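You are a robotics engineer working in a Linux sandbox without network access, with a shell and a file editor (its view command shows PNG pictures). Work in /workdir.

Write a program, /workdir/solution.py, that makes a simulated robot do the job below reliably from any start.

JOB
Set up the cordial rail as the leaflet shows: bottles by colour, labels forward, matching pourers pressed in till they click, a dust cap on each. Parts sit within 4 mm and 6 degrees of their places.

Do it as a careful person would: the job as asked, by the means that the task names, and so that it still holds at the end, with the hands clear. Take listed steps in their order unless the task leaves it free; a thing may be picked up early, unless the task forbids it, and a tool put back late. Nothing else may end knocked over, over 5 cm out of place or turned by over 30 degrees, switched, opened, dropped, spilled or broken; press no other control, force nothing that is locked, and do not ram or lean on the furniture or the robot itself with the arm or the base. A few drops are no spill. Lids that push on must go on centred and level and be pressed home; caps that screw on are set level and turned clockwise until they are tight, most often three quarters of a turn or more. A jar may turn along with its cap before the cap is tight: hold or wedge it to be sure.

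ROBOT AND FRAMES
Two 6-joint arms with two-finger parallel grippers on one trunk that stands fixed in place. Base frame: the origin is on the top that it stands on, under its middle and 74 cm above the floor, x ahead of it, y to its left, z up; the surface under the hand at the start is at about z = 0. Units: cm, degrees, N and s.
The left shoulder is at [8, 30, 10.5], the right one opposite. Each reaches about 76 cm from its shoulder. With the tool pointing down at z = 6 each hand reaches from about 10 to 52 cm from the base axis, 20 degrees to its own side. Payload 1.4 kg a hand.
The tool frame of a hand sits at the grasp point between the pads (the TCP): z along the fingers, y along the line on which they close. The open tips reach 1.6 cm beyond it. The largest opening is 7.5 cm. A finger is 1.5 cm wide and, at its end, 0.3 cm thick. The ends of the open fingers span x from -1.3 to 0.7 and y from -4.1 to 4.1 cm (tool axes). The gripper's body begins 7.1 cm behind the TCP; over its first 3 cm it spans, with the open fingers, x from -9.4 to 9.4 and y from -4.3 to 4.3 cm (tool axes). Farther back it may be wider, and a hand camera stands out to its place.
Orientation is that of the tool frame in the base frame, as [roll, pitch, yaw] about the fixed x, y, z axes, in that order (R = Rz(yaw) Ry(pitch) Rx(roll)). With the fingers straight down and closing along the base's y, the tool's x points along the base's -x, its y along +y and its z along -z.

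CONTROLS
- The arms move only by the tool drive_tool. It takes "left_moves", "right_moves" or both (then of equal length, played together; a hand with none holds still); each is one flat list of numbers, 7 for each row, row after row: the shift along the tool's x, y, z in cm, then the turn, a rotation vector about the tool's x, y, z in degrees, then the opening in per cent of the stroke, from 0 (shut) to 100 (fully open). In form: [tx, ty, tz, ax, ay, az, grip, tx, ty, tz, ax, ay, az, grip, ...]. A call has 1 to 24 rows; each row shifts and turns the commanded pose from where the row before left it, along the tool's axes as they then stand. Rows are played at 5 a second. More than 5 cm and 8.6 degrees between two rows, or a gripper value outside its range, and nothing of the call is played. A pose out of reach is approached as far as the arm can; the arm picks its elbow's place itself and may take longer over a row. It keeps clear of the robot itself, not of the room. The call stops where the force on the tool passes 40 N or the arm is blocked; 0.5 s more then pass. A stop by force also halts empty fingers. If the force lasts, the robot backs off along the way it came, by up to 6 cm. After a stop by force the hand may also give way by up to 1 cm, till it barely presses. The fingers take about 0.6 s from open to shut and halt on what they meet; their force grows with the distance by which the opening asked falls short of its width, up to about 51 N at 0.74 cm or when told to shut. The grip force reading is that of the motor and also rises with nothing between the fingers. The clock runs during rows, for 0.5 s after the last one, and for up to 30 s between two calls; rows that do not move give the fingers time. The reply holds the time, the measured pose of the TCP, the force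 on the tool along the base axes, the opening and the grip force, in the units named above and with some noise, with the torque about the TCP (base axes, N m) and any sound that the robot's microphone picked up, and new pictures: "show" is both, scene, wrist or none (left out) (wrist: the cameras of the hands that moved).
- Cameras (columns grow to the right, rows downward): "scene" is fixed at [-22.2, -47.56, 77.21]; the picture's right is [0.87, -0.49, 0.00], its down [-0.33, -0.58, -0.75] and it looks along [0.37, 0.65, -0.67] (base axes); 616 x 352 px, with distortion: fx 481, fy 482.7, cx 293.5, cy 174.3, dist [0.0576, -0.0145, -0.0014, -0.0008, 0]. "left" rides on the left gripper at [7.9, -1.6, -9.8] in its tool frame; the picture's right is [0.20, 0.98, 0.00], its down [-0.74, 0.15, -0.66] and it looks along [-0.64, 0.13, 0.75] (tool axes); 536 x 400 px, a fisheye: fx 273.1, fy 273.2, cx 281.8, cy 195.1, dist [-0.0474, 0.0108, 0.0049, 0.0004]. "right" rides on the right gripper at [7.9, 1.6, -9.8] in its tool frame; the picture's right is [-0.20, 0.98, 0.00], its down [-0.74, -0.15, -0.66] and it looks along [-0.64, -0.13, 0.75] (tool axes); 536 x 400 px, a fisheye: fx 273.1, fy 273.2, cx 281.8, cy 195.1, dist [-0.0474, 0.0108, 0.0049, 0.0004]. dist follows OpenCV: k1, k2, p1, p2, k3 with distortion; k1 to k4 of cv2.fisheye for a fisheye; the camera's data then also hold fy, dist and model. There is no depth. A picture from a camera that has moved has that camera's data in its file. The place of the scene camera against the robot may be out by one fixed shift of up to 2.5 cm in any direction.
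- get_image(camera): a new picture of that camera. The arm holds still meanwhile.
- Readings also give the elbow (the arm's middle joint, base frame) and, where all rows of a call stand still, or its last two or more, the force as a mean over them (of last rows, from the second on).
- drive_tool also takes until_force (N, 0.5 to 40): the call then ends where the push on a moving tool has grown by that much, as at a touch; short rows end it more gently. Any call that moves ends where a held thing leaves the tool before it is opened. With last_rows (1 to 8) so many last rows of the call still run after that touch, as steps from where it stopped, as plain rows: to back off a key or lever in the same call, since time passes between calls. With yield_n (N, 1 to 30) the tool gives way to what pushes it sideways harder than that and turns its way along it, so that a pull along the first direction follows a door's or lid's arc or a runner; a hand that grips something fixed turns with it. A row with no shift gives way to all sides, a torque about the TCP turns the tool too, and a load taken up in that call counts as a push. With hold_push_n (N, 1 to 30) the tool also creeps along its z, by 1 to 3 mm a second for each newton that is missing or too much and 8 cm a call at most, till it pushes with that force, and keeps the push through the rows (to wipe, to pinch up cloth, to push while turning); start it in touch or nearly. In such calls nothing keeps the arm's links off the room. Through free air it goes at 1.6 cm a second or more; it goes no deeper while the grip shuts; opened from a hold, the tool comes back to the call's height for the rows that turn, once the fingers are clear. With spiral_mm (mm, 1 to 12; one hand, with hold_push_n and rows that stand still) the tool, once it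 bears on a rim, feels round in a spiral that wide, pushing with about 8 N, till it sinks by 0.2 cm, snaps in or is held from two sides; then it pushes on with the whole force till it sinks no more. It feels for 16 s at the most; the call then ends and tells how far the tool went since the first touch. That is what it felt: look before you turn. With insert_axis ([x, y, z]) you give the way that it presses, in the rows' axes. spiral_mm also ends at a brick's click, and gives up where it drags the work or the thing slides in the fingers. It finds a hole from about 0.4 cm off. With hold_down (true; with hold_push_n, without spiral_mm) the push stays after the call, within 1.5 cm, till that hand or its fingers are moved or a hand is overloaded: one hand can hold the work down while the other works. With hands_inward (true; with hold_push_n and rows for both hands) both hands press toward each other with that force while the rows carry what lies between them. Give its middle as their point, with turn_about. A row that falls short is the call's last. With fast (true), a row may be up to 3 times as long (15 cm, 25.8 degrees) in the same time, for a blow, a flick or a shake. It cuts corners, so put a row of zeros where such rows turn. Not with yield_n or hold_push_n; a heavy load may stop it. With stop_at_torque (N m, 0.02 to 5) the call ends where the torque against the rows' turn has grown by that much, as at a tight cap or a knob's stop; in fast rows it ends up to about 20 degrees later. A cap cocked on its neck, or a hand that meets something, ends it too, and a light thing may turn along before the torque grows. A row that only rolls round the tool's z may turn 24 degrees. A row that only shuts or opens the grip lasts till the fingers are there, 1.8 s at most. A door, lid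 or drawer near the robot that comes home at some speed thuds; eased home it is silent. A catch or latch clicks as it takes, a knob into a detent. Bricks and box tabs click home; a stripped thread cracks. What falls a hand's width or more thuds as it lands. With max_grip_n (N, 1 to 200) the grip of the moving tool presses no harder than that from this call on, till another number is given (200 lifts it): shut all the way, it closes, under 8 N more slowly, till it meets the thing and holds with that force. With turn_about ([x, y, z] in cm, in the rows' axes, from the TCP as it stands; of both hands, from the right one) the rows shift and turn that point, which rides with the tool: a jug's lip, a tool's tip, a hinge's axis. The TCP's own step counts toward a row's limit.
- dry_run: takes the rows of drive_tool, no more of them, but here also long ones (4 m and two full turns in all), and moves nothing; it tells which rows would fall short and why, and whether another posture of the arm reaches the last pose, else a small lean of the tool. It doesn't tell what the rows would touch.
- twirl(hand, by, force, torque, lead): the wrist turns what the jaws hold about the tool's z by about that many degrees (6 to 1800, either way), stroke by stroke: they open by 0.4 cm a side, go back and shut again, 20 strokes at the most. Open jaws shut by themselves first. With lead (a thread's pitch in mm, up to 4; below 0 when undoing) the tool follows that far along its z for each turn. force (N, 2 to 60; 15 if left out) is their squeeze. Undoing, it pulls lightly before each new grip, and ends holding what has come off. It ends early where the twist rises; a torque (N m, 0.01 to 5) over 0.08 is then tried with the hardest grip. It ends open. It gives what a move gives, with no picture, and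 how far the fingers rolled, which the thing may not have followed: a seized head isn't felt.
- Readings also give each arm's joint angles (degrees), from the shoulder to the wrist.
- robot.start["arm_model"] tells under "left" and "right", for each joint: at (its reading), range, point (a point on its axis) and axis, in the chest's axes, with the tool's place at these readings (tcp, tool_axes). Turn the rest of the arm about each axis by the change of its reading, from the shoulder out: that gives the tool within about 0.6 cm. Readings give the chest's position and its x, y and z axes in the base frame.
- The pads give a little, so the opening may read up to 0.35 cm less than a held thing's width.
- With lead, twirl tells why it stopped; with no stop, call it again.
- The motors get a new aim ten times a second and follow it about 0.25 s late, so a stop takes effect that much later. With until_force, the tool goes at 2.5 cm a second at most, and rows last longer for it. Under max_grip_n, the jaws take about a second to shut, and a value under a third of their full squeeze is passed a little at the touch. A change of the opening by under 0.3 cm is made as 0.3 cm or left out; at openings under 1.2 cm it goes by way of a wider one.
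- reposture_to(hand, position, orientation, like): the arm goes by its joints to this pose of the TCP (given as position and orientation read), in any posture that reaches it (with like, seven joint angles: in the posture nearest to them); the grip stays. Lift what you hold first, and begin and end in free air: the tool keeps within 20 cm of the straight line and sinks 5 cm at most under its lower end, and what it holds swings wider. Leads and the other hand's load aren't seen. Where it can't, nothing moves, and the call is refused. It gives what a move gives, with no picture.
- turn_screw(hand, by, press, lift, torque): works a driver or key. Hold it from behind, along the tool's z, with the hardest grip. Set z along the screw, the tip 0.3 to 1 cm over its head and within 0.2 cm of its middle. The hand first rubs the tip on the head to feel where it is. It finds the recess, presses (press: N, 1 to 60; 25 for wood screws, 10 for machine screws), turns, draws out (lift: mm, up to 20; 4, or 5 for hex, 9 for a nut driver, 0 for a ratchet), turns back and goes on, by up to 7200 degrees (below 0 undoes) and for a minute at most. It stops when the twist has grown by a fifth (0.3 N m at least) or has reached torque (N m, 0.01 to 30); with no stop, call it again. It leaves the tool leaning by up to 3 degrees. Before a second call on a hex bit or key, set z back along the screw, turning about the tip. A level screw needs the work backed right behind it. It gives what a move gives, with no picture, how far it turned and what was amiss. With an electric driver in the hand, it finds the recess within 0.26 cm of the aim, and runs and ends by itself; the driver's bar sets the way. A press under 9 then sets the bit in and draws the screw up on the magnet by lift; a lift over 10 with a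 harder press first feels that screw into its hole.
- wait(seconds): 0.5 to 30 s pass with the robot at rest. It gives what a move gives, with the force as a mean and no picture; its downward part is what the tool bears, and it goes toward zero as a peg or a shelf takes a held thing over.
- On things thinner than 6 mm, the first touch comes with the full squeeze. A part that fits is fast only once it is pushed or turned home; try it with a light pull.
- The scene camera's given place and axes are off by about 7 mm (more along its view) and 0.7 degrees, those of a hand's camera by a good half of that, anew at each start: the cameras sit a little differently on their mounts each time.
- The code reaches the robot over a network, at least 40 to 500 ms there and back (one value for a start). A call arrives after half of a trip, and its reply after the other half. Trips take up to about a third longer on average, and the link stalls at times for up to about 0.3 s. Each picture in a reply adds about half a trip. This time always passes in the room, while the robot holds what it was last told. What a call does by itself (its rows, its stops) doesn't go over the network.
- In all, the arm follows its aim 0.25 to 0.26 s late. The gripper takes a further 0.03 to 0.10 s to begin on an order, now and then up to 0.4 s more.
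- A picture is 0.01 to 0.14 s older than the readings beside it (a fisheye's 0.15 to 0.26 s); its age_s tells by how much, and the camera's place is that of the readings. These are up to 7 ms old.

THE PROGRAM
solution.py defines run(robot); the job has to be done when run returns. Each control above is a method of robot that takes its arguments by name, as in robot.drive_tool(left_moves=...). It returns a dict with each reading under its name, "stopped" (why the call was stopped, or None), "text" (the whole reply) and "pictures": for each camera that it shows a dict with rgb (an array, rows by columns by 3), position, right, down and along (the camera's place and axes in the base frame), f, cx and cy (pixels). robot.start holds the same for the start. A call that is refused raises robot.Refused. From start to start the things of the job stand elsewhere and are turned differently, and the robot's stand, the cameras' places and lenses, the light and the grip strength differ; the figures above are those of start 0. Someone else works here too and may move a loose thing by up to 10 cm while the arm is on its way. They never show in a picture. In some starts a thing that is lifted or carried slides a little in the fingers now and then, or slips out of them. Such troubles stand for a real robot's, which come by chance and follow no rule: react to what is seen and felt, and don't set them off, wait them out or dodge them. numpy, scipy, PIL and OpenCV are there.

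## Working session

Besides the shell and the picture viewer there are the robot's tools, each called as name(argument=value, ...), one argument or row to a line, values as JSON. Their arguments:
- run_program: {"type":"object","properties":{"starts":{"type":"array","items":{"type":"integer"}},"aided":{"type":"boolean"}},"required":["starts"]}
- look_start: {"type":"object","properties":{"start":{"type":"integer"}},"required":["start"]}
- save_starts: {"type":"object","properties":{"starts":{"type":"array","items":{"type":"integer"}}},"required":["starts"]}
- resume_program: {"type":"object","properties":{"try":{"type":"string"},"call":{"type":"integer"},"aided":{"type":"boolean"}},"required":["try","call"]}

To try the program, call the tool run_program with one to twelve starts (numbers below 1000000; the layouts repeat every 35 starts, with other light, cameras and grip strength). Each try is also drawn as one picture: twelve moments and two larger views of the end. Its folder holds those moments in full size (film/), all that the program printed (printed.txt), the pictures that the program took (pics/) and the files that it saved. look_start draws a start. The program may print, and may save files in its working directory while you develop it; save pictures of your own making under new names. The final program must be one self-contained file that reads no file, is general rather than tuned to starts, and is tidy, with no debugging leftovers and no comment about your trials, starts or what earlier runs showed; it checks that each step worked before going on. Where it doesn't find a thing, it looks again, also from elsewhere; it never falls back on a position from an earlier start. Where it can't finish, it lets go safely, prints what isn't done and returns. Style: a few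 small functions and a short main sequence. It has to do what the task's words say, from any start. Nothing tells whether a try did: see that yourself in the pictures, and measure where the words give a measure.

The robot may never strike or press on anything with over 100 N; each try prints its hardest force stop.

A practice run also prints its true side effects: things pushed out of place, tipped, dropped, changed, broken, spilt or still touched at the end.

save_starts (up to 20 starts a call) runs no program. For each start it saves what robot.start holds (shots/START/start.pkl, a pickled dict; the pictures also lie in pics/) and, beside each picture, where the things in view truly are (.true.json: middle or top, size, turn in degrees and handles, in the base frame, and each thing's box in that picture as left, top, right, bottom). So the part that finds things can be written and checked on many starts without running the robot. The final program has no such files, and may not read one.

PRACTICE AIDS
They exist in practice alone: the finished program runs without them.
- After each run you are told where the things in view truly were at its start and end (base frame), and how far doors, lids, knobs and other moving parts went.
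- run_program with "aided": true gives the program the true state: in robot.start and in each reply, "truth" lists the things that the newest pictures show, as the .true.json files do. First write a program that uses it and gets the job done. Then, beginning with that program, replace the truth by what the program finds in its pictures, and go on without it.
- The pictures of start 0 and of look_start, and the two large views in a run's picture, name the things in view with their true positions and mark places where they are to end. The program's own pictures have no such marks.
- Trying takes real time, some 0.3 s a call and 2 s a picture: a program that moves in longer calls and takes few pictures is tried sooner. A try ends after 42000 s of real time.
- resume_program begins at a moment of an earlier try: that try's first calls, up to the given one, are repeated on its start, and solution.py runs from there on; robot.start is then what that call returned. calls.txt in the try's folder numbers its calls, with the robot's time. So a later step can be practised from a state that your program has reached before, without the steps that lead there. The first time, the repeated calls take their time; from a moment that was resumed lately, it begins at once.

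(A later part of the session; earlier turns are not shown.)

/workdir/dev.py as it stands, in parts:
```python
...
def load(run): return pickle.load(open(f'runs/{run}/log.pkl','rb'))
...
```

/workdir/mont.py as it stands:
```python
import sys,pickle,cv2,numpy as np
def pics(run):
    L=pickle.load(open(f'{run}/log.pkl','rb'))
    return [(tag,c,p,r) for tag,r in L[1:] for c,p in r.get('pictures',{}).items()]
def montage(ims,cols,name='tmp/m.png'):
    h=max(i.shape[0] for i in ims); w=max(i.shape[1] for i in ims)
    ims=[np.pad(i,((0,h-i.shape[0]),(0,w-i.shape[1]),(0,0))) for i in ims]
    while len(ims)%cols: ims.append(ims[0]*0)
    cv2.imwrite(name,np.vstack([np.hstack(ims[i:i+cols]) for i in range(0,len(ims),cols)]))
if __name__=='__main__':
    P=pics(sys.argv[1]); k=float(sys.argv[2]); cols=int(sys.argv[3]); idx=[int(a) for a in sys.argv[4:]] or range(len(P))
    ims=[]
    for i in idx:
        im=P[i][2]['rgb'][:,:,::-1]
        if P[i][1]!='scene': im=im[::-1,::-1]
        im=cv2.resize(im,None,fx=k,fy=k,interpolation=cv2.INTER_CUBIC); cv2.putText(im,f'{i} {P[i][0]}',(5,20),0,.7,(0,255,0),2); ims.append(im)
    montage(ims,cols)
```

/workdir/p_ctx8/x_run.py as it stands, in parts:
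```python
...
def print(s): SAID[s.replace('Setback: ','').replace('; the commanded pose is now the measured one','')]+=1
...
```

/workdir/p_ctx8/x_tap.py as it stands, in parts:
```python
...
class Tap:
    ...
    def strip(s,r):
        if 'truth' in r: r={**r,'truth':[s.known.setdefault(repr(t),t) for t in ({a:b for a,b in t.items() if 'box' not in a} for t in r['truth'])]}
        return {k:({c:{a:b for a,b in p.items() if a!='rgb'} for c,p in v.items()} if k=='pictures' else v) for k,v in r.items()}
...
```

run_program(
  starts=[101,102,104,106,107,110,113,114,126],
)

```text
start 101: the program ran to its end; ended at 3518 s after 1542 calls; force stops 0; side effects: none; picture: runs/031_start101/film.png
truly, at the start (base frame, cm): cherry cordial bottle middle [24.3, 60.1, 8.3], turned 130.0 degrees; black dust cap middle [33.0, 7.8, 2.6], turned 8.0 degrees; lemon cordial bottle middle [12.4, 50.3, 8.3], turned -70.0 degrees; black dust cap middle [20.5, -14.0, 3.4], turned -90.0 degrees; mint cordial bottle middle [4.5, 59.4, 8.3], turned 113.0 degrees; black dust cap middle [17.4, -6.3, 3.4], turned 178.0 degrees; violet cordial bottle middle [31.5, 48.9, 8.3], turned -50.0 degrees; black dust cap middle [7.7, -17.9, 2.6], turned -145.0 degrees; red pourer middle [26.5, -8.0, 4.8], turned -90.0 degrees; yellow pourer middle [30.5, -1.3, 1.5], turned 50.0 degrees; green pourer middle [26.9, -21.3, 1.5], turned -162.0 degrees; purple pourer middle [38.3, -10.8, 1.5], turned -47.0 degrees; leaflet middle [49.6, 26.0, 13.3], turned -87.0 degrees; pourer holder middle [24.0, -11.0, 1.5], turned -90.0 degrees
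truly, at the end (base frame, cm): cherry cordial bottle middle [26.1, 32.6, 8.8], turned -90.0 degrees; black dust cap middle [26.2, 15.8, 20.8], turned -49.0 degrees; lemon cordial bottle middle [25.9, 24.4, 8.8], turned -92.0 degrees; black dust cap middle [25.9, 24.4, 20.8], turned -46.0 degrees; mint cordial bottle middle [26.2, 15.8, 8.8], turned -90.0 degrees; black dust cap middle [26.0, 32.6, 20.8], turned -101.0 degrees; violet cordial bottle middle [26.1, 7.2, 8.8], turned -90.0 degrees; black dust cap middle [7.7, -17.9, 2.6], turned -145.0 degrees; red pourer middle [26.1, 32.6, 18.8], turned -10.0 degrees; yellow pourer middle [25.9, 24.4, 18.8], turned -98.0 degrees; green pourer middle [26.2, 15.8, 18.8], turned 150.0 degrees; purple pourer middle [26.1, 7.2, 18.8], turned -122.0 degrees
Setback: no hand can get at the cap
Setback: no hand can get at the cap
Setback: no hand can get at the cap
Setback: no hand can get at the cap
Setback: no hand can get at the cap
Setback: no hand can get at the cap
Setback: no hand can get at the cap
Setback: no hand can get at the cap
Setback: no hand can get at the cap
Setback: no hand can get at the cap
Setback: no hand can get at the cap
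Setback: no hand can get at the cap
Setback: no hand can get at the cap
Setback: no hand can get at the cap
Not done: the cap of the purple cordial

start 102: the program ran to its end; ended at 3000 s after 1393 calls; force stops 0; side effects: none; picture: runs/031_start102/film.png
truly, at the start (base frame, cm): cherry cordial bottle middle [32.1, 50.0, 8.3], turned 175.0 degrees; black dust cap middle [43.6, -5.5, 2.6], turned -32.0 degrees; lemon cordial bottle middle [34.8, 39.3, 8.3], turned -164.0 degrees; black dust cap middle [25.1, -28.6, 0.9], turned -4.0 degrees; mint cordial bottle middle [23.8, 58.5, 8.3], turned 54.0 degrees; black dust cap middle [22.2, -16.0, 3.4], turned -96.0 degrees; violet cordial bottle middle [45.2, 30.4, 8.3], turned 145.0 degrees; black dust cap middle [21.6, -21.9, 3.4], turned -96.0 degrees; red pourer middle [33.1, -17.1, 4.8], turned -96.0 degrees; yellow pourer middle [50.4, -10.1, 1.5], turned -156.0 degrees; green pourer middle [34.0, -27.9, 1.5], turned 14.0 degrees; purple pourer middle [48.0, -26.5, 1.5], turned 50.0 degrees; pourer holder middle [30.3, -19.8, 1.5], turned -96.0 degrees; leaflet middle [60.9, 17.1, 13.3], turned -90.0 degrees
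truly, at the end (base frame, cm): cherry cordial bottle middle [36.0, 27.6, 8.8], turned -88.0 degrees; black dust cap middle [36.1, 10.7, 20.8], turned -6.0 degrees; lemon cordial bottle middle [36.1, 19.2, 8.8], turned -89.0 degrees; black dust cap middle [36.0, 2.3, 20.8], turned 162.0 degrees; mint cordial bottle middle [36.1, 10.7, 8.8], turned -91.0 degrees; black dust cap middle [35.9, 27.6, 20.8], turned -61.0 degrees; violet cordial bottle middle [36.0, 2.2, 8.8], turned -89.0 degrees; black dust cap middle [35.9, 19.3, 20.8], turned -79.0 degrees; red pourer middle [36.0, 27.6, 18.8], turned -70.0 degrees; yellow pourer middle [36.1, 19.2, 18.8], turned 133.0 degrees; green pourer middle [36.1, 10.7, 18.8], turned -180.0 degrees; purple pourer middle [36.0, 2.2, 18.8], turned -118.0 degrees
Setback: no hand can get at the green pourer
Setback: the green pourer cannot be set down as it is held
While freeing the hands: stopped in row 24 (right hand): the held thing left the tool; the commanded pose is now the measured one
The rail is set up.

start 104: the program ran to its end; ended at 3352 s after 1467 calls; force stops 0; side effects: none; picture: runs/031_start104/film.png
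truly, at the start (base frame, cm): cherry cordial bottle middle [31.0, 52.2, 8.3], turned -178.0 degrees; black dust cap middle [22.3, -7.7, 3.4], turned 141.0 degrees; lemon cordial bottle middle [21.0, 38.0, 8.3], turned 39.0 degrees; black dust cap middle [29.7, -23.8, 2.6], turned -65.0 degrees; mint cordial bottle middle [14.8, 51.5, 8.3], turned -58.0 degrees; black dust cap middle [20.5, -3.2, 3.4], turned -112.0 degrees; violet cordial bottle middle [37.3, 36.2, 8.3], turned -56.0 degrees; black dust cap middle [24.3, -23.8, 2.6], turned 12.0 degrees; red pourer middle [30.2, -1.8, 1.4], turned -130.0 degrees; yellow pourer middle [35.9, -9.3, 4.8], turned -112.0 degrees; green pourer middle [30.3, -18.7, 1.5], turned 165.0 degrees; purple pourer middle [37.8, -17.2, 1.5], turned -125.0 degrees; leaflet middle [59.2, 17.8, 13.3], turned -95.0 degrees; pourer holder middle [27.3, -9.1, 1.5], turned -112.0 degrees
truly, at the end (base frame, cm): cherry cordial bottle middle [36.1, 27.6, 8.8], turned -91.0 degrees; black dust cap middle [36.0, 27.7, 20.9], turned 175.0 degrees; lemon cordial bottle middle [36.1, 19.3, 8.8], turned -90.0 degrees; black dust cap middle [36.1, 10.7, 20.8], turned -9.0 degrees; mint cordial bottle middle [36.2, 10.7, 8.8], turned -90.0 degrees; black dust cap middle [36.1, 2.2, 20.8], turned 31.0 degrees; violet cordial bottle middle [36.1, 2.2, 8.8], turned -91.0 degrees; black dust cap middle [36.1, 19.3, 20.8], turned 26.0 degrees; red pourer middle [36.1, 27.6, 18.8], turned -155.0 degrees; yellow pourer middle [36.1, 19.3, 18.8], turned -86.0 degrees; green pourer middle [36.2, 10.7, 18.8], turned 98.0 degrees; purple pourer middle [36.1, 2.2, 18.8], turned -50.0 degrees
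Setback: stopped in row 7 (right hand): the held thing left the tool; the commanded pose is now the measured one
Setback: the green pourer is not where it was
Setback: stopped in row 10 (left hand): the held thing left the tool; the commanded pose is now the measured one
The rail is set up.

start 106: the program ran to its end; ended at 3159 s after 1462 calls; force stops 0; side effects: none; picture: runs/031_start106/film.png
truly, at the start (base frame, cm): cherry cordial bottle middle [34.4, 66.0, 8.3], turned 106.0 degrees; black dust cap middle [16.4, 4.0, 3.4], turned -107.0 degrees; lemon cordial bottle middle [23.8, 43.7, 8.3], turned 132.0 degrees; black dust cap middle [39.7, -16.6, 2.6], turned -23.0 degrees; mint cordial bottle middle [26.2, 58.0, 8.3], turned 115.0 degrees; black dust cap middle [11.6, 5.4, 3.4], turned -107.0 degrees; violet cordial bottle middle [40.3, 51.5, 8.3], turned 64.0 degrees; black dust cap middle [21.5, -14.1, 2.6], turned -104.0 degrees; red pourer middle [22.2, 2.3, 4.8], turned -107.0 degrees; yellow pourer middle [29.1, 4.7, 1.4], turned 85.0 degrees; green pourer middle [45.0, -16.5, 1.5], turned 7.0 degrees; purple pourer middle [33.1, -3.4, 1.5], turned 46.0 degrees; leaflet middle [54.6, 21.4, 13.3], turned -90.0 degrees; pourer holder middle [18.9, 0.1, 1.5], turned -107.0 degrees
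truly, at the end (base frame, cm): cherry cordial bottle middle [30.9, 37.5, 8.8], turned -90.0 degrees; black dust cap middle [30.8, 12.7, 20.9], turned -118.0 degrees; lemon cordial bottle middle [30.8, 29.3, 8.8], turned -91.0 degrees; black dust cap middle [30.9, 37.5, 20.8], turned 78.0 degrees; mint cordial bottle middle [31.2, 21.0, 8.8], turned -91.0 degrees; black dust cap middle [31.1, 20.9, 20.8], turned -74.0 degrees; violet cordial bottle middle [30.9, 12.6, 8.8], turned -92.0 degrees; black dust cap middle [30.8, 29.3, 20.8], turned -34.0 degrees; red pourer middle [30.9, 37.5, 18.8], turned -3.0 degrees; yellow pourer middle [30.8, 29.3, 18.8], turned -146.0 degrees; green pourer middle [31.2, 21.0, 18.8], turned -153.0 degrees; purple pourer middle [30.9, 12.6, 18.8], turned 158.0 degrees
The rail is set up.

start 107: the program ran to its end; ended at 3482 s after 1687 calls; force stops 0; side effects: none; picture: runs/031_start107/film.png
truly, at the start (base frame, cm): cherry cordial bottle middle [47.6, 41.9, 8.3], turned 17.0 degrees; black dust cap middle [23.9, -22.4, 3.4], turned -92.0 degrees; lemon cordial bottle middle [22.6, 11.3, 8.3], turned -112.0 degrees; black dust cap middle [43.7, -36.0, 2.6], turned 9.0 degrees; mint cordial bottle middle [19.7, 35.7, 8.3], turned -81.0 degrees; black dust cap middle [20.3, -21.8, 3.4], turned -80.0 degrees; violet cordial bottle middle [34.2, 34.7, 8.3], turned 32.0 degrees; black dust cap middle [20.3, -35.1, 2.6], turned 85.0 degrees; red pourer middle [29.9, -22.6, 4.8], turned -92.0 degrees; yellow pourer middle [36.1, -16.6, 1.5], turned -135.0 degrees; green pourer middle [32.7, -33.6, 1.5], turned -12.0 degrees; purple pourer middle [42.1, -26.8, 1.5], turned -18.0 degrees; pourer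 holder middle [27.3, -25.5, 1.5], turned -92.0 degrees; leaflet middle [60.1, -1.5, 13.3], turned -84.0 degrees
truly, at the end (base frame, cm): cherry cordial bottle middle [35.9, 17.6, 8.8], turned -90.0 degrees; black dust cap middle [35.9, 17.6, 20.8], turned 5.0 degrees; lemon cordial bottle middle [36.0, 9.2, 8.8], turned -89.0 degrees; black dust cap middle [36.1, 0.6, 20.8], turned 53.0 degrees; mint cordial bottle middle [36.1, 0.6, 8.8], turned -92.0 degrees; violet cordial bottle middle [36.0, -7.8, 8.8], turned -92.0 degrees; black dust cap middle [36.0, -7.7, 20.8], turned -151.0 degrees; red pourer middle [35.9, 17.6, 18.8], turned -124.0 degrees; green pourer middle [36.1, 0.6, 18.8], turned -162.0 degrees; purple pourer middle [36.0, -7.8, 18.8], turned -141.0 degrees
Setback: stopped in row 10 (right hand): the held thing left the tool; the commanded pose is now the measured one
Setback: the red pourer is not where it was
Setback: the yellow pourer cannot be set down as it is held
Setback: stopped in row 8 (left hand): the held thing left the tool; the commanded pose is now the measured one
Setback: stopped in row 10 (left hand): the held thing left the tool; the commanded pose is now the measured one
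The rail is set up.

start 110: the program crashed; ended at 150 s after 72 calls; force stops 0; side effects: none; picture: runs/031_start110/film.png
truly, at the start (base frame, cm): cherry cordial bottle middle [79.7, 22.5, 8.3], turned -27.0 degrees; black dust cap middle [20.3, 3.9, 0.9], turned -45.0 degrees; lemon cordial bottle middle [58.3, 31.7, 8.3], turned 61.0 degrees; black dust cap middle [14.7, -3.2, 3.4], turned -91.0 degrees; mint cordial bottle middle [66.5, 51.9, 8.3], turned -138.0 degrees; black dust cap middle [22.5, 14.0, 2.6], turned 74.0 degrees; violet cordial bottle middle [61.8, 41.4, 8.3], turned -122.0 degrees; black dust cap middle [4.1, -6.8, 0.9], turned -45.0 degrees; red pourer middle [24.1, -2.3, 1.5], turned 138.0 degrees; yellow pourer middle [31.6, -5.7, 1.5], turned 84.0 degrees; green pourer middle [17.5, -11.1, 4.8], turned -135.0 degrees; purple pourer middle [30.9, -15.5, 1.5], turned 44.0 degrees; pourer holder middle [17.9, -7.2, 1.5], turned -135.0 degrees; leaflet middle [59.5, -1.5, 13.3], turned -138.0 degrees
truly, at the end (base frame, cm): cherry cordial bottle middle [79.7, 22.5, 8.3], turned -27.0 degrees; black dust cap middle [20.3, 3.9, 0.9], turned -45.0 degrees; lemon cordial bottle middle [58.3, 31.7, 8.3], turned 61.0 degrees; black dust cap middle [14.7, -3.2, 3.4], turned -91.0 degrees; mint cordial bottle middle [66.5, 51.9, 8.3], turned -138.0 degrees; black dust cap middle [22.5, 14.0, 2.6], turned 74.0 degrees; violet cordial bottle middle [61.8, 41.4, 8.3], turned -122.0 degrees; black dust cap middle [4.1, -6.8, 0.9], turned -45.0 degrees; red pourer middle [24.1, -2.3, 1.5], turned 138.0 degrees; yellow pourer middle [31.6, -5.7, 1.5], turned 84.0 degrees; green pourer middle [17.5, -11.1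, 4.8], turned -135.0 degrees; purple pourer middle [30.9, -15.5, 1.5], turned 44.0 degrees
Traceback (most recent call last):
  File "solution.py", line 1829, in run
    attempt(take_stock, bench)
    ~~~~~~~^^^^^^^^^^^^^^^^^^^
  File "solution.py", line 1814, in attempt
    step(bench, *arguments)
    ~~~~^^^^^^^^^^^^^^^^^^^
  File "solution.py", line 1654, in take_stock
    bench.fixtures = {"rail": rail, "holder": find_holder(plan), "leaflet": find_leaflet(rail, spots(bench.views, pairs))}
                                                                            ~~~~~~~~~~~~^^^^^^^^^^^^^^^^^^^^^^^^^^^^^^^^^
  File "solution.py", line 883, in find_leaflet
    return Thing("leaflet", poses[best] @ shift(y=np.percentile(local[best, on_face[best], Y], (1, 99)).mean()))
                                                  ~~~~~~~~~~~~~^^^^^^^^^^^^^^^^^^^^^^^^^^^^^^^^^^^^^^^^
IndexError: index -1 is out of bounds for axis 0 with size 0

start 113: the program ran to its end; ended at 3544 s after 1779 calls; force stops 1, the hardest at 40 N; side effects: none; picture: runs/031_start113/film.png
truly, at the start (base frame, cm): cherry cordial bottle middle [57.3, 32.0, 8.3], turned 60.0 degrees; black dust cap middle [29.8, -20.3, 3.4], turned 73.0 degrees; lemon cordial bottle middle [22.2, 6.6, 8.3], turned 34.0 degrees; black dust cap middle [22.2, -39.7, 2.6], turned 90.0 degrees; mint cordial bottle middle [27.2, 39.5, 8.3], turned -80.0 degrees; black dust cap middle [26.5, -8.9, 0.9], turned -22.0 degrees; violet cordial bottle middle [46.9, 24.8, 8.3], turned -117.0 degrees; black dust cap middle [23.4, -20.7, 3.4], turned -110.0 degrees; red pourer middle [35.8, -18.9, 4.8], turned -110.0 degrees; yellow pourer middle [43.9, -16.5, 1.5], turned 147.0 degrees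; green pourer middle [39.7, -37.2, 1.5], turned 6.0 degrees; purple pourer middle [51.0, -29.3, 1.5], turned -55.0 degrees; pourer holder middle [32.4, -20.8, 1.5], turned -110.0 degrees; leaflet middle [62.1, 4.7, 13.3], turned -91.0 degrees
truly, at the end (base frame, cm): cherry cordial bottle middle [35.9, 17.6, 8.8], turned -91.0 degrees; black dust cap middle [36.0, 9.0, 20.8], turned 51.0 degrees; lemon cordial bottle middle [36.1, 9.0, 8.8], turned -89.0 degrees; black dust cap middle [36.1, -7.5, 20.8], turned -110.0 degrees; mint cordial bottle middle [36.1, 0.6, 8.8], turned -88.0 degrees; black dust cap middle [36.1, 0.5, 20.9], turned -2.0 degrees; violet cordial bottle middle [36.2, -7.5, 8.8], turned -89.0 degrees; black dust cap middle [35.8, 17.6, 20.8], turned -96.0 degrees; yellow pourer middle [36.1, 9.0, 18.8], turned -179.0 degrees; green pourer middle [36.1, 0.6, 18.8], turned -120.0 degrees; purple pourer middle [36.2, -7.5, 18.8], turned -170.0 degrees
Setback: stopped in row 3 (left hand): the force on the tool passed its limit at 40 N (the readings are from after the stop); the commanded pose is now the measured one
Setback: the cap does not go in
The rail is set up.

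start 114: the program ran to its end; ended at 2843 s after 1538 calls; force stops 0; side effects: none; picture: runs/031_start114/film.png
truly, at the start (base frame, cm): cherry cordial bottle middle [76.0, 29.0, 8.3], turned 130.0 degrees; black dust cap middle [12.7, -6.4, 3.4], turned 179.0 degrees; lemon cordial bottle middle [52.8, 41.3, 8.3], turned 14.0 degrees; black dust cap middle [3.6, -15.3, 0.9], turned -58.0 degrees; mint cordial bottle middle [46.9, 49.0, 8.3], turned -23.0 degrees; black dust cap middle [17.6, 15.8, 2.6], turned -4.0 degrees; violet cordial bottle middle [51.3, 29.6, 8.3], turned 40.0 degrees; black dust cap middle [6.5, -7.8, 3.4], turned -151.0 degrees; red pourer middle [20.8, -7.8, 1.5], turned -23.0 degrees; yellow pourer middle [30.5, -9.9, 1.5], turned 29.0 degrees; green pourer middle [11.9, -17.3, 4.8], turned -151.0 degrees; purple pourer middle [14.6, -22.1, 4.8], turned -151.0 degrees; pourer holder middle [13.3, -13.7, 1.5], turned -151.0 degrees; leaflet middle [62.5, -1.7, 13.3], turned -135.0 degrees
truly, at the end (base frame, cm): cherry cordial bottle middle [48.5, 19.0, 8.8], turned -135.0 degrees; black dust cap middle [48.4, 19.0, 20.8], turned -113.0 degrees; lemon cordial bottle middle [42.4, 12.9, 8.8], turned -135.0 degrees; black dust cap middle [30.7, 0.9, 20.8], turned 86.0 degrees; mint cordial bottle middle [36.6, 6.7, 8.8], turned -136.0 degrees; black dust cap middle [42.2, 12.9, 20.9], turned 65.0 degrees; violet cordial bottle middle [30.7, 0.9, 8.8], turned -133.0 degrees; black dust cap middle [36.6, 6.6, 20.8], turned -62.0 degrees; red pourer middle [48.5, 19.0, 18.8], turned 177.0 degrees; yellow pourer middle [42.4, 12.9, 18.8], turned -97.0 degrees; green pourer middle [36.6, 6.7, 18.8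], turned -71.0 degrees; purple pourer middle [30.7, 0.9, 18.8], turned -52.0 degrees
Setback: stopped in row 8 (right hand): the held thing left the tool; the commanded pose is now the measured one
The rail is set up.

start 126: the program ran to its end; ended at 3622 s after 1687 calls; force stops 0; side effects: none; picture: runs/031_start126/film.png
truly, at the start (base frame, cm): cherry cordial bottle middle [68.0, 40.9, 8.3], turned 38.0 degrees; black dust cap middle [19.0, -5.7, 3.4], turned -88.0 degrees; lemon cordial bottle middle [49.7, 42.5, 8.3], turned 72.0 degrees; black dust cap middle [11.5, -13.2, 2.6], turned 5.0 degrees; mint cordial bottle middle [66.1, 51.1, 8.3], turned 89.0 degrees; black dust cap middle [18.7, 1.6, 3.4], turned 58.0 degrees; violet cordial bottle middle [60.0, 26.4, 8.3], turned 4.0 degrees; black dust cap middle [6.0, 8.1, 2.6], turned -14.0 degrees; red pourer middle [27.8, -2.6, 1.5], turned 120.0 degrees; yellow pourer middle [33.5, -15.1, 1.5], turned 5.0 degrees; green pourer middle [17.0, -14.7, 1.5], turned 125.0 degrees; purple pourer middle [26.9, -21.7, 1.5], turned -13.0 degrees; pourer holder middle [19.8, -7.1, 1.5], turned -135.0 degrees; leaflet middle [67.9, 0.7, 13.3], turned -129.0 degrees
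truly, at the end (base frame, cm): cherry cordial bottle middle [52.0, 22.1, 8.8], turned -134.0 degrees; black dust cap middle [19.0, -5.7, 3.4], turned -88.0 degrees; lemon cordial bottle middle [46.1, 16.5, 8.8], turned -136.0 degrees; black dust cap middle [51.8, 22.1, 20.9], turned 76.0 degrees; mint cordial bottle middle [40.3, 10.4, 8.8], turned -136.0 degrees; black dust cap middle [46.0, 16.5, 20.8], turned 54.0 degrees; violet cordial bottle middle [34.3, 4.4, 8.8], turned -136.0 degrees; black dust cap middle [34.2, 4.5, 20.9], turned 94.0 degrees; red pourer middle [52.0, 22.1, 18.8], turned -35.0 degrees; yellow pourer middle [46.1, 16.5, 18.8], turned -165.0 degrees; green pourer middle [17.0, -14.7, 1.5], turned 125.0 degrees; purple pourer middle [34.3, 4.4, 18.8], turned -129.0 degrees
Setback: no hand can get at the green pourer
Setback: no hand can get at the green pourer
Setback: the right hand is held up
Setback: no hand can get at the green pourer
Setback: no hand can get at the green pourer
Setback: no hand can get at the green pourer
Setback: no hand can get at the green pourer
Setback: no hand can get at the green pourer
Setback: no hand can get at the green pourer
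Setback: no hand can get at the green pourer
Setback: no hand can get at the green pourer
Setback: no hand can get at the green pourer
Setback: no hand can get at the green pourer
Setback: no hand can get at the green pourer
Setback: no hand can get at the green pourer
Not done: the pourer of the green cordial, the cap of the green cordial
```

```bash
cd /workdir && ls runs/031_start110 runs/031_start110/pics | head -20; ls runs/031_start1*/pics | wc -l; head -c 1500 runs/031_start110/calls.txt; echo; cat runs/031_start110/pics/$(ls runs/031_start110/pics | grep json | sed -n 5p); for s in 101 110 126 102 113; do mkdir -p keep/$s; done
```

```text
runs/031_start110:
calls.txt
film
film.png
pics
printed.txt
solution.py

runs/031_start110/pics:
000_left.json
000_left.png
000_right.json
000_right.png
000_scene.json
000_scene.png
011_left.json
011_left.png
013_left.json
013_left.png
016_left.json
5861
1 3.8 s drive_tool
2 9.2 s drive_tool
3 10.1 s reposture_to
4 13.9 s drive_tool
5 19.4 s drive_tool
6 20.2 s reposture_to
7 25.2 s drive_tool
8 25.3 s get_image
9 28.0 s drive_tool
10 28.1 s get_image
11 30.9 s drive_tool
12 31.0 s get_image
13 33.6 s drive_tool
14 33.8 s get_image
15 36.7 s drive_tool
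16 36.8 s get_image
17 39.5 s drive_tool
18 39.6 s get_image
19 44.5 s drive_tool
20 44.6 s get_image
21 47.9 s drive_tool
22 48.0 s get_image
23 51.3 s drive_tool
24 51.4 s get_image
25 54.8 s drive_tool
26 54.9 s get_image
27 57.8 s drive_tool
28 57.9 s get_image
29 63.4 s drive_tool
30 67.0 s drive_tool
31 67.1 s get_image
32 70.6 s drive_tool
33 70.8 s get_image
34 74.3 s drive_tool
35 74.4 s get_image
36 77.9 s drive_tool
37 78.0 s get_image
38 83.5 s drive_tool
39 85.1 s drive_tool
40 90.2 s drive_tool
41 90.3 s get_image
42 93.0 s drive_tool
43 93.1 s get_image
44 96.0 s drive_tool
45 96.1 s get_image
46 98.8 s drive_tool
47 98.9 s get_image
48 101.8 s drive_tool
49 101.9 s get_image
50 104.6 s drive_tool
51 104.8 s get_image
52 109.7 s drive_tool
53 109.8 s get_image
54 113.1 s drive_tool
55 113.2 s get_image
56 116.5 s drive_tool
57 116.6 s get_image
58 119.9 s drive_tool
59 120.1 s get_image
60 123.0 s drive_tool
61 123.1 s get_image
62 128.6 s drive_tool
63 132.2 s drive_tool
64 132.3 s get_image
65 135.8 s drive_tool
66 136.0 s get_image
67 139.5 s drive_tool
68 139.6 s get_image
69 143.1 s drive_tool
70 143.2 s get_image
71 148.7 s drive_tool
72 150.4 s drive_tool

{"position": [11.69, 30.7, 29.05], "right": [-0.953, 0.1379, -0.2697], "down": [-0.2223, 0.286, 0.9321], "along": [0.2057, 0.9483, -0.2419], "f": 273.1, "cx": 281.8, "cy": 195.1, "fy": 273.2, "dist": [-0.0474, 0.0108, 0.0049, 0.0004], "model": "fisheye", "age_s": 0.198}
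```

```bash
cd /workdir && rm -rf keep && cat p/x_survey.py && python3 - <<'E'
import glob,cv2
from mont import montage
fs=sorted(glob.glob('runs/031_start110/pics/0[1-9]*.png'))
print(len(fs))
montage([cv2.resize(cv2.imread(f)[::-1,::-1],None,fx=.5,fy=.5,interpolation=cv2.INTER_AREA) for f in fs],6)
E
```

```text
def run(robot):
    robot=Tap(robot); bench=Bench(robot)
    try:
        survey(bench); take_stock(bench); state(bench,'stock'); print(len(bench.things))
    except Exception: print(traceback.format_exc()[-500:])
    finally: state(bench,'end'); save(bench)
30
```

View /workdir/tmp/m.png

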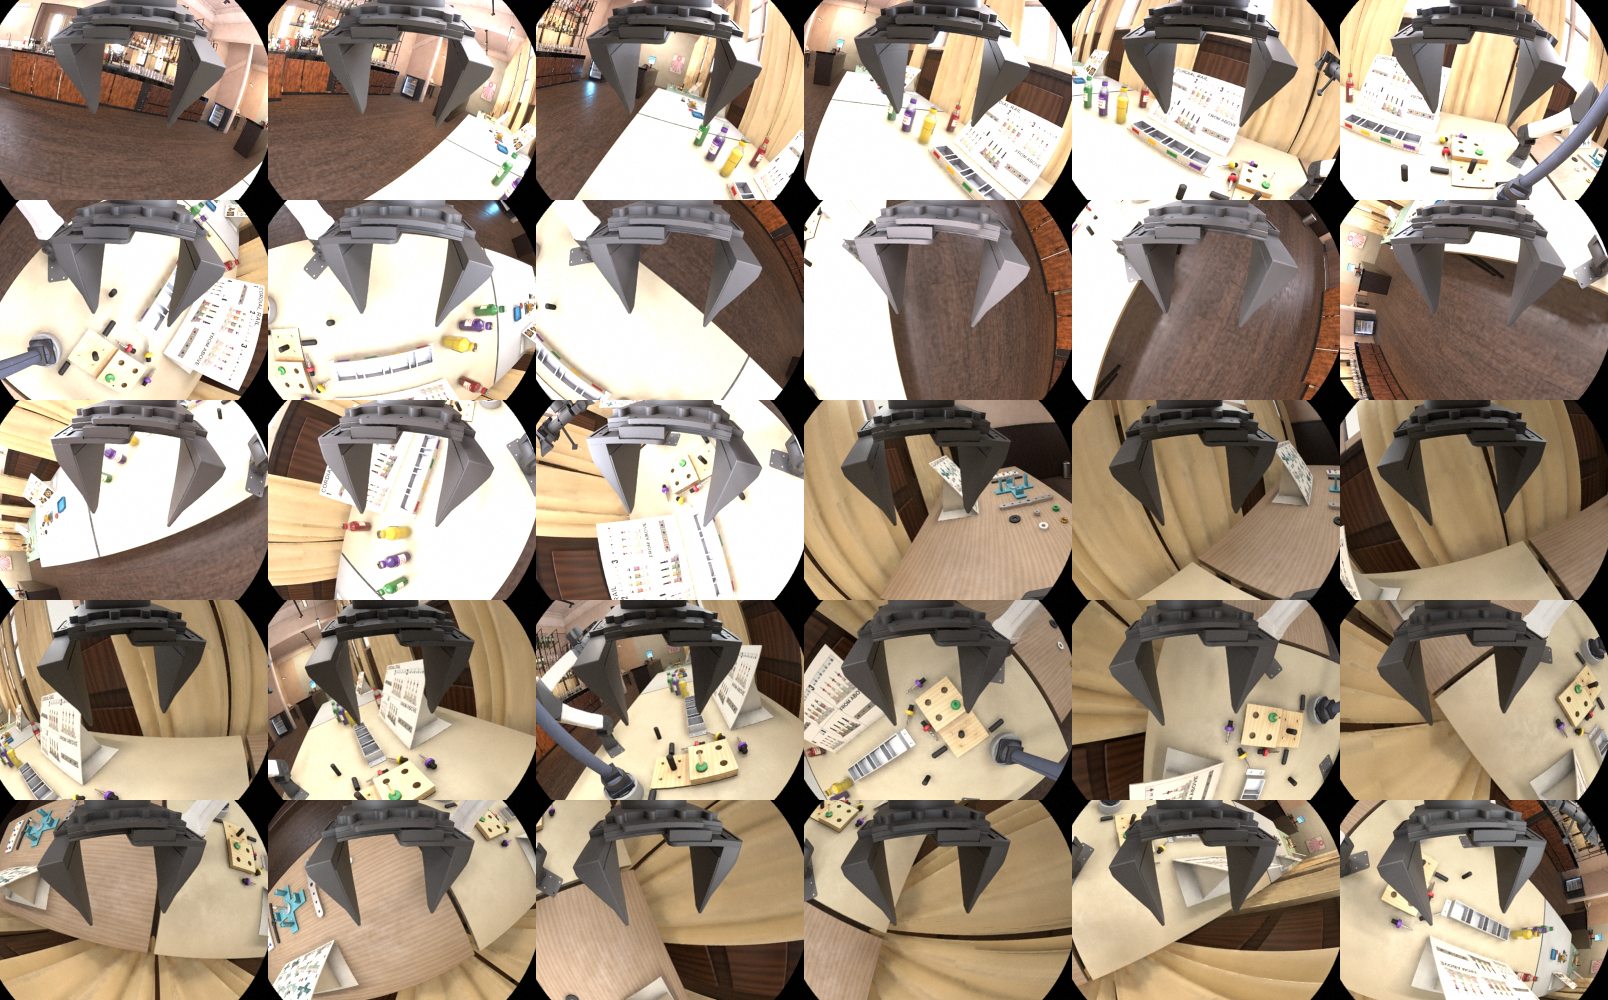

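save_starts(
  starts=[200,201,202,203,204,205,206,207,208,209,210,211,212,213,214,215,216,217,218,219],
)

```text
shots/200: start.pkl, pics/000_scene.true.json, pics/000_right.true.json, pics/000_left.true.json
shots/201: start.pkl, pics/000_scene.true.json, pics/000_right.true.json, pics/000_left.true.json
shots/202: start.pkl, pics/000_scene.true.json, pics/000_right.true.json, pics/000_left.true.json
start 203: the simulator could not run this start; take another
shots/204: start.pkl, pics/000_scene.true.json, pics/000_right.true.json, pics/000_left.true.json
shots/205: start.pkl, pics/000_scene.true.json, pics/000_right.true.json, pics/000_left.true.json
shots/206: start.pkl, pics/000_scene.true.json, pics/000_right.true.json, pics/000_left.true.json
shots/207: start.pkl, pics/000_scene.true.json, pics/000_right.true.json, pics/000_left.true.json
shots/208: start.pkl, pics/000_scene.true.json, pics/000_right.true.json, pics/000_left.true.json
shots/209: start.pkl, pics/000_scene.true.json, pics/000_right.true.json, pics/000_left.true.json
shots/210: start.pkl, pics/000_scene.true.json, pics/000_right.true.json, pics/000_left.true.json
shots/211: start.pkl, pics/000_scene.true.json, pics/000_right.true.json, pics/000_left.true.json
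shots/212: start.pkl, pics/000_scene.true.json, pics/000_right.true.json, pics/000_left.true.json
shots/213: start.pkl, pics/000_scene.true.json, pics/000_right.true.json, pics/000_left.true.json
shots/214: start.pkl, pics/000_scene.true.json, pics/000_right.true.json, pics/000_left.true.json
shots/215: start.pkl, pics/000_scene.true.json, pics/000_right.true.json, pics/000_left.true.json
shots/216: start.pkl, pics/000_scene.true.json, pics/000_right.true.json, pics/000_left.true.json
shots/217: start.pkl, pics/000_scene.true.json, pics/000_right.true.json, pics/000_left.true.json
shots/218: start.pkl, pics/000_scene.true.json, pics/000_right.true.json, pics/000_left.true.json
shots/219: start.pkl, pics/000_scene.true.json, pics/000_right.true.json, pics/000_left.true.json
```

```bash
cd /workdir && ls shots | wc -l; ls shots/200 shots/200/pics
```

```text
54
shots/200:
pics
start.pkl

shots/200/pics:
000_left.json
000_left.png
000_left.true.json
000_right.json
000_right.png
000_right.true.json
000_scene.json
000_scene.png
000_scene.true.json
```

```bash
cd /workdir && export OMP_NUM_THREADS=1 && cat > expo.py <<'E'
import glob,cv2,numpy as np,re,sys
R={}
for f in glob.glob('shots/*/pics/000_[lr]*.png')+glob.glob('runs/03*/pics/000_[lr]*.png'):
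    s=int(re.findall(r'(\d+)/pics',f)[0]); im=cv2.imread(f)[:,:,::-1]; R[s,f[-9:-4].strip('_')[0]]=np.percentile(im[60:330,60:480].reshape(-1,3),75,0)
L=sorted(R.items(),key=lambda kv:kv[1].sum())
print(len(L)); print(' '.join(f'{s}{c}:{int(v[0])},{int(v[1])},{int(v[2])}' for (s,c),v in L[:14])); print(' '.join(f'{s}{c}:{int(v[0])},{int(v[1])},{int(v[2])}' for (s,c),v in L[-24:]))
E
python3 expo.py; python3 - <<'E'
import pickle,glob,numpy as np
for f in sorted(glob.glob('/workdir/runs/0[23][0689]_*/log.pkl')):
    if f[14:17]<'026': continue
    S=pickle.load(open(f,'rb'))[2][0]; print(f[23:-8],*[a['table_colour'].round().astype(int)-8 for a in S['arms']],end='; ')
E
```

```text
126
215r:138,120,100 31r:148,125,93 18r:140,129,107 9r:151,129,100 5r:152,136,106 2r:150,135,112 15r:156,137,106 17l:148,138,115 33l:145,136,121 126r:163,141,108 200l:154,141,118 214l:159,142,112 29r:162,141,111 18l:150,144,121
14l:196,179,154 218r:202,180,150 31l:199,180,153 15l:204,182,148 26l:207,180,149 209r:200,183,154 24r:200,183,155 11l:204,184,152 34r:201,182,159 3r:210,184,151 32r:202,187,156 27r:210,186,153 25r:209,188,153 10r:213,192,161 23r:213,193,161 201l:216,194,160 0l:208,195,173 20r:222,197,162 213l:218,203,175 32l:225,204,176 1r:227,207,178 3l:231,217,188 208r:240,219,184 110l:255,255,248
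1 [199 177 151] [264 247 216]; 13 [217 206 181] [235 220 193]; 2 [179 166 139] [183 167 139]; 21 [218 198 165] [211 192 159]; 3 [233 221 191] [259 234 200]; 34 [207 191 172] [234 214 186]; 5 [204 187 148] [212 196 161]; 8 [211 196 165] [238 214 175]; 9 [207 191 159] [206 186 154]; 0 [223 209 180] [243 228 195]; 10 [230 215 183] [226 205 172]; 11 [225 204 169] [198 181 149]; 12 [216 206 179] [203 190 163]; 3 [238 226 196] [260 235 201]; 33 [188 178 157] [188 177 157]; 4 [230 204 168] [220 203 169]; 6 [197 181 158] [205 191 166]; 7 [206 186 155] [210 198 167]; 13 [216 205 180] [237 222 195]; 14 [229 210 181] [236 222 190]; 15 [242 215 175] [199 183 154]; 16 [213 197 169] [203 188 165]; 17 [210 199 171] [204 195 165]; 18 [185 179 154] [180 170 144]; 19 [179 173 154] [220 207 182]; 20 [184 171 147] [254 246 204]; 7 [205 185 154] [212 200 168]; 22 [212 189 158] [205 189 158]; 23 [229 202 163] [219 201 167]; 24 [226 206 171] [251 231 194]; 25 [242 218 181] [219 199 163]; 26 [233 205 171] [217 195 163]; 27 [236 193 153] [235 215 178]; 28 [221 200 166] [241 221 182]; 29 [183 161 132] [216 193 157]; 30 [176 166 150] [218 202 167]; 
```

save_starts(
  starts=[220,221,222,223,224,225,226,227,228,229,230,231,232,233,234,235,236,237,238,239],
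)

```text
shots/220: start.pkl, pics/000_scene.true.json, pics/000_right.true.json, pics/000_left.true.json
shots/221: start.pkl, pics/000_scene.true.json, pics/000_right.true.json, pics/000_left.true.json
shots/222: start.pkl, pics/000_scene.true.json, pics/000_right.true.json, pics/000_left.true.json
shots/223: start.pkl, pics/000_scene.true.json, pics/000_right.true.json, pics/000_left.true.json
shots/224: start.pkl, pics/000_scene.true.json, pics/000_right.true.json, pics/000_left.true.json
shots/225: start.pkl, pics/000_scene.true.json, pics/000_right.true.json, pics/000_left.true.json
shots/226: start.pkl, pics/000_scene.true.json, pics/000_right.true.json, pics/000_left.true.json
shots/227: start.pkl, pics/000_scene.true.json, pics/000_right.true.json, pics/000_left.true.json
shots/228: start.pkl, pics/000_scene.true.json, pics/000_right.true.json, pics/000_left.true.json
shots/229: start.pkl, pics/000_scene.true.json, pics/000_right.true.json, pics/000_left.true.json
shots/230: start.pkl, pics/000_scene.true.json, pics/000_right.true.json, pics/000_left.true.json
shots/231: start.pkl, pics/000_scene.true.json, pics/000_right.true.json, pics/000_left.true.json
shots/232: start.pkl, pics/000_scene.true.json, pics/000_right.true.json, pics/000_left.true.json
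shots/233: start.pkl, pics/000_scene.true.json, pics/000_right.true.json, pics/000_left.true.json
shots/234: start.pkl, pics/000_scene.true.json, pics/000_right.true.json, pics/000_left.true.json
shots/235: start.pkl, pics/000_scene.true.json, pics/000_right.true.json, pics/000_left.true.json
shots/236: start.pkl, pics/000_scene.true.json, pics/000_right.true.json, pics/000_left.true.json
shots/237: start.pkl, pics/000_scene.true.json, pics/000_right.true.json, pics/000_left.true.json
shots/238: start.pkl, pics/000_scene.true.json, pics/000_right.true.json, pics/000_left.true.json
shots/239: start.pkl, pics/000_scene.true.json, pics/000_right.true.json, pics/000_left.true.json
```

save_starts(
  starts=[240,241,242,243,244,245,246,247,248,249,250,251,252,253,254,255,256,257,258,259],
)

```text
shots/240: start.pkl, pics/000_scene.true.json, pics/000_right.true.json, pics/000_left.true.json
shots/241: start.pkl, pics/000_scene.true.json, pics/000_right.true.json, pics/000_left.true.json
shots/242: start.pkl, pics/000_scene.true.json, pics/000_right.true.json, pics/000_left.true.json
shots/243: start.pkl, pics/000_scene.true.json, pics/000_right.true.json, pics/000_left.true.json
shots/244: start.pkl, pics/000_scene.true.json, pics/000_right.true.json, pics/000_left.true.json
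shots/245: start.pkl, pics/000_scene.true.json, pics/000_right.true.json, pics/000_left.true.json
shots/246: start.pkl, pics/000_scene.true.json, pics/000_right.true.json, pics/000_left.true.json
shots/247: start.pkl, pics/000_scene.true.json, pics/000_right.true.json, pics/000_left.true.json
shots/248: start.pkl, pics/000_scene.true.json, pics/000_right.true.json, pics/000_left.true.json
shots/249: start.pkl, pics/000_scene.true.json, pics/000_right.true.json, pics/000_left.true.json
shots/250: start.pkl, pics/000_scene.true.json, pics/000_right.true.json, pics/000_left.true.json
shots/251: start.pkl, pics/000_scene.true.json, pics/000_right.true.json, pics/000_left.true.json
shots/252: start.pkl, pics/000_scene.true.json, pics/000_right.true.json, pics/000_left.true.json
shots/253: start.pkl, pics/000_scene.true.json, pics/000_right.true.json, pics/000_left.true.json
shots/254: start.pkl, pics/000_scene.true.json, pics/000_right.true.json, pics/000_left.true.json
shots/255: start.pkl, pics/000_scene.true.json, pics/000_right.true.json, pics/000_left.true.json
shots/256: start.pkl, pics/000_scene.true.json, pics/000_right.true.json, pics/000_left.true.json
shots/257: start.pkl, pics/000_scene.true.json, pics/000_right.true.json, pics/000_left.true.json
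shots/258: start.pkl, pics/000_scene.true.json, pics/000_right.true.json, pics/000_left.true.json
shots/259: start.pkl, pics/000_scene.true.json, pics/000_right.true.json, pics/000_left.true.json
```

save_starts(
  starts=[260,261,262,263,264,265,266,267,268,269,270,271,272,273,274,275,276,277,278,279],
)

```text
shots/260: start.pkl, pics/000_scene.true.json, pics/000_right.true.json, pics/000_left.true.json
shots/261: start.pkl, pics/000_scene.true.json, pics/000_right.true.json, pics/000_left.true.json
shots/262: start.pkl, pics/000_scene.true.json, pics/000_right.true.json, pics/000_left.true.json
shots/263: start.pkl, pics/000_scene.true.json, pics/000_right.true.json, pics/000_left.true.json
shots/264: start.pkl, pics/000_scene.true.json, pics/000_right.true.json, pics/000_left.true.json
shots/265: start.pkl, pics/000_scene.true.json, pics/000_right.true.json, pics/000_left.true.json
shots/266: start.pkl, pics/000_scene.true.json, pics/000_right.true.json, pics/000_left.true.json
shots/267: start.pkl, pics/000_scene.true.json, pics/000_right.true.json, pics/000_left.true.json
shots/268: start.pkl, pics/000_scene.true.json, pics/000_right.true.json, pics/000_left.true.json
shots/269: start.pkl, pics/000_scene.true.json, pics/000_right.true.json, pics/000_left.true.json
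shots/270: start.pkl, pics/000_scene.true.json, pics/000_right.true.json, pics/000_left.true.json
shots/271: start.pkl, pics/000_scene.true.json, pics/000_right.true.json, pics/000_left.true.json
shots/272: start.pkl, pics/000_scene.true.json, pics/000_right.true.json, pics/000_left.true.json
shots/273: start.pkl, pics/000_scene.true.json, pics/000_right.true.json, pics/000_left.true.json
shots/274: start.pkl, pics/000_scene.true.json, pics/000_right.true.json, pics/000_left.true.json
shots/275: start.pkl, pics/000_scene.true.json, pics/000_right.true.json, pics/000_left.true.json
shots/276: start.pkl, pics/000_scene.true.json, pics/000_right.true.json, pics/000_left.true.json
shots/277: start.pkl, pics/000_scene.true.json, pics/000_right.true.json, pics/000_left.true.json
shots/278: start.pkl, pics/000_scene.true.json, pics/000_right.true.json, pics/000_left.true.json
shots/279: start.pkl, pics/000_scene.true.json, pics/000_right.true.json, pics/000_left.true.json
```

```bash
cd /workdir && export OMP_NUM_THREADS=1 && cat > expo.py <<'E'
import glob,cv2,numpy as np,re,sys
R={}
for f in glob.glob('shots/*/pics/000_[lr]*.png')+glob.glob('runs/03*/pics/000_[lr]*.png'):
    s=int(re.findall(r'(\d+)/pics',f)[0]); im=cv2.imread(f)[:,:,::-1]; c=np.percentile(im[60:330,60:480].reshape(-1,3),75,0); g=np.float32(im[60:330,60:480,1])
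    noise=np.median(np.abs(g-cv2.GaussianBlur(g,(0,0),1.5)))*1.48
    gr=lambda s:np.percentile(np.hypot(*np.gradient(cv2.GaussianBlur(g,(0,0),s))),99.7)
    R[f"{s}{f[-9:-4].strip('_')[0]}"]=(c[1],c[0]/c[1],c[2]/c[1],noise,gr(.5)/gr(2))
print(len(R))
for i,n in enumerate(('bright','r/g','b/g','noise','sharp')):
    L=sorted(R,key=lambda k:R[k][i]); print(n,' '.join(f'{k}:{R[k][i]:.3g}' for k in L[:5]),'|',f'{R[L[len(L)//2]][i]:.3g}','|',' '.join(f'{k}:{R[k][i]:.3g}' for k in L[-7:]))
E
python3 expo.py
```

```text
246
bright 215r:120 259r:122 31r:125 9r:129 18r:129 | 164 | 245l:210 246r:210 266l:211 3l:217 255r:219 208r:219 110l:255
r/g 270l:0.985 269l:1 110l:1 252l:1.02 255r:1.02 | 1.11 | 232r:1.21 228r:1.21 266r:1.22 213r:1.23 27l:1.24 247r:1.24 276r:1.28
b/g 213r:0.742 226r:0.743 31r:0.744 259r:0.746 276r:0.759 | 0.838 | 19l:0.899 212l:0.902 207l:0.902 30l:0.912 255l:0.931 34l:0.933 110l:0.973
noise 261r:0.788 248r:0.795 231r:0.795 225r:0.805 243l:0.822 | 1.61 | 32l:2.96 273l:3 206l:3.05 251l:3.12 28l:3.14 7l:3.22 244l:3.46
sharp 15r:1.57 210r:1.64 204r:1.65 19r:1.69 255l:1.73 | 2.2 | 272r:2.76 224l:2.78 5l:2.84 26l:2.87 259l:2.91 126l:2.97 237r:3.07
```

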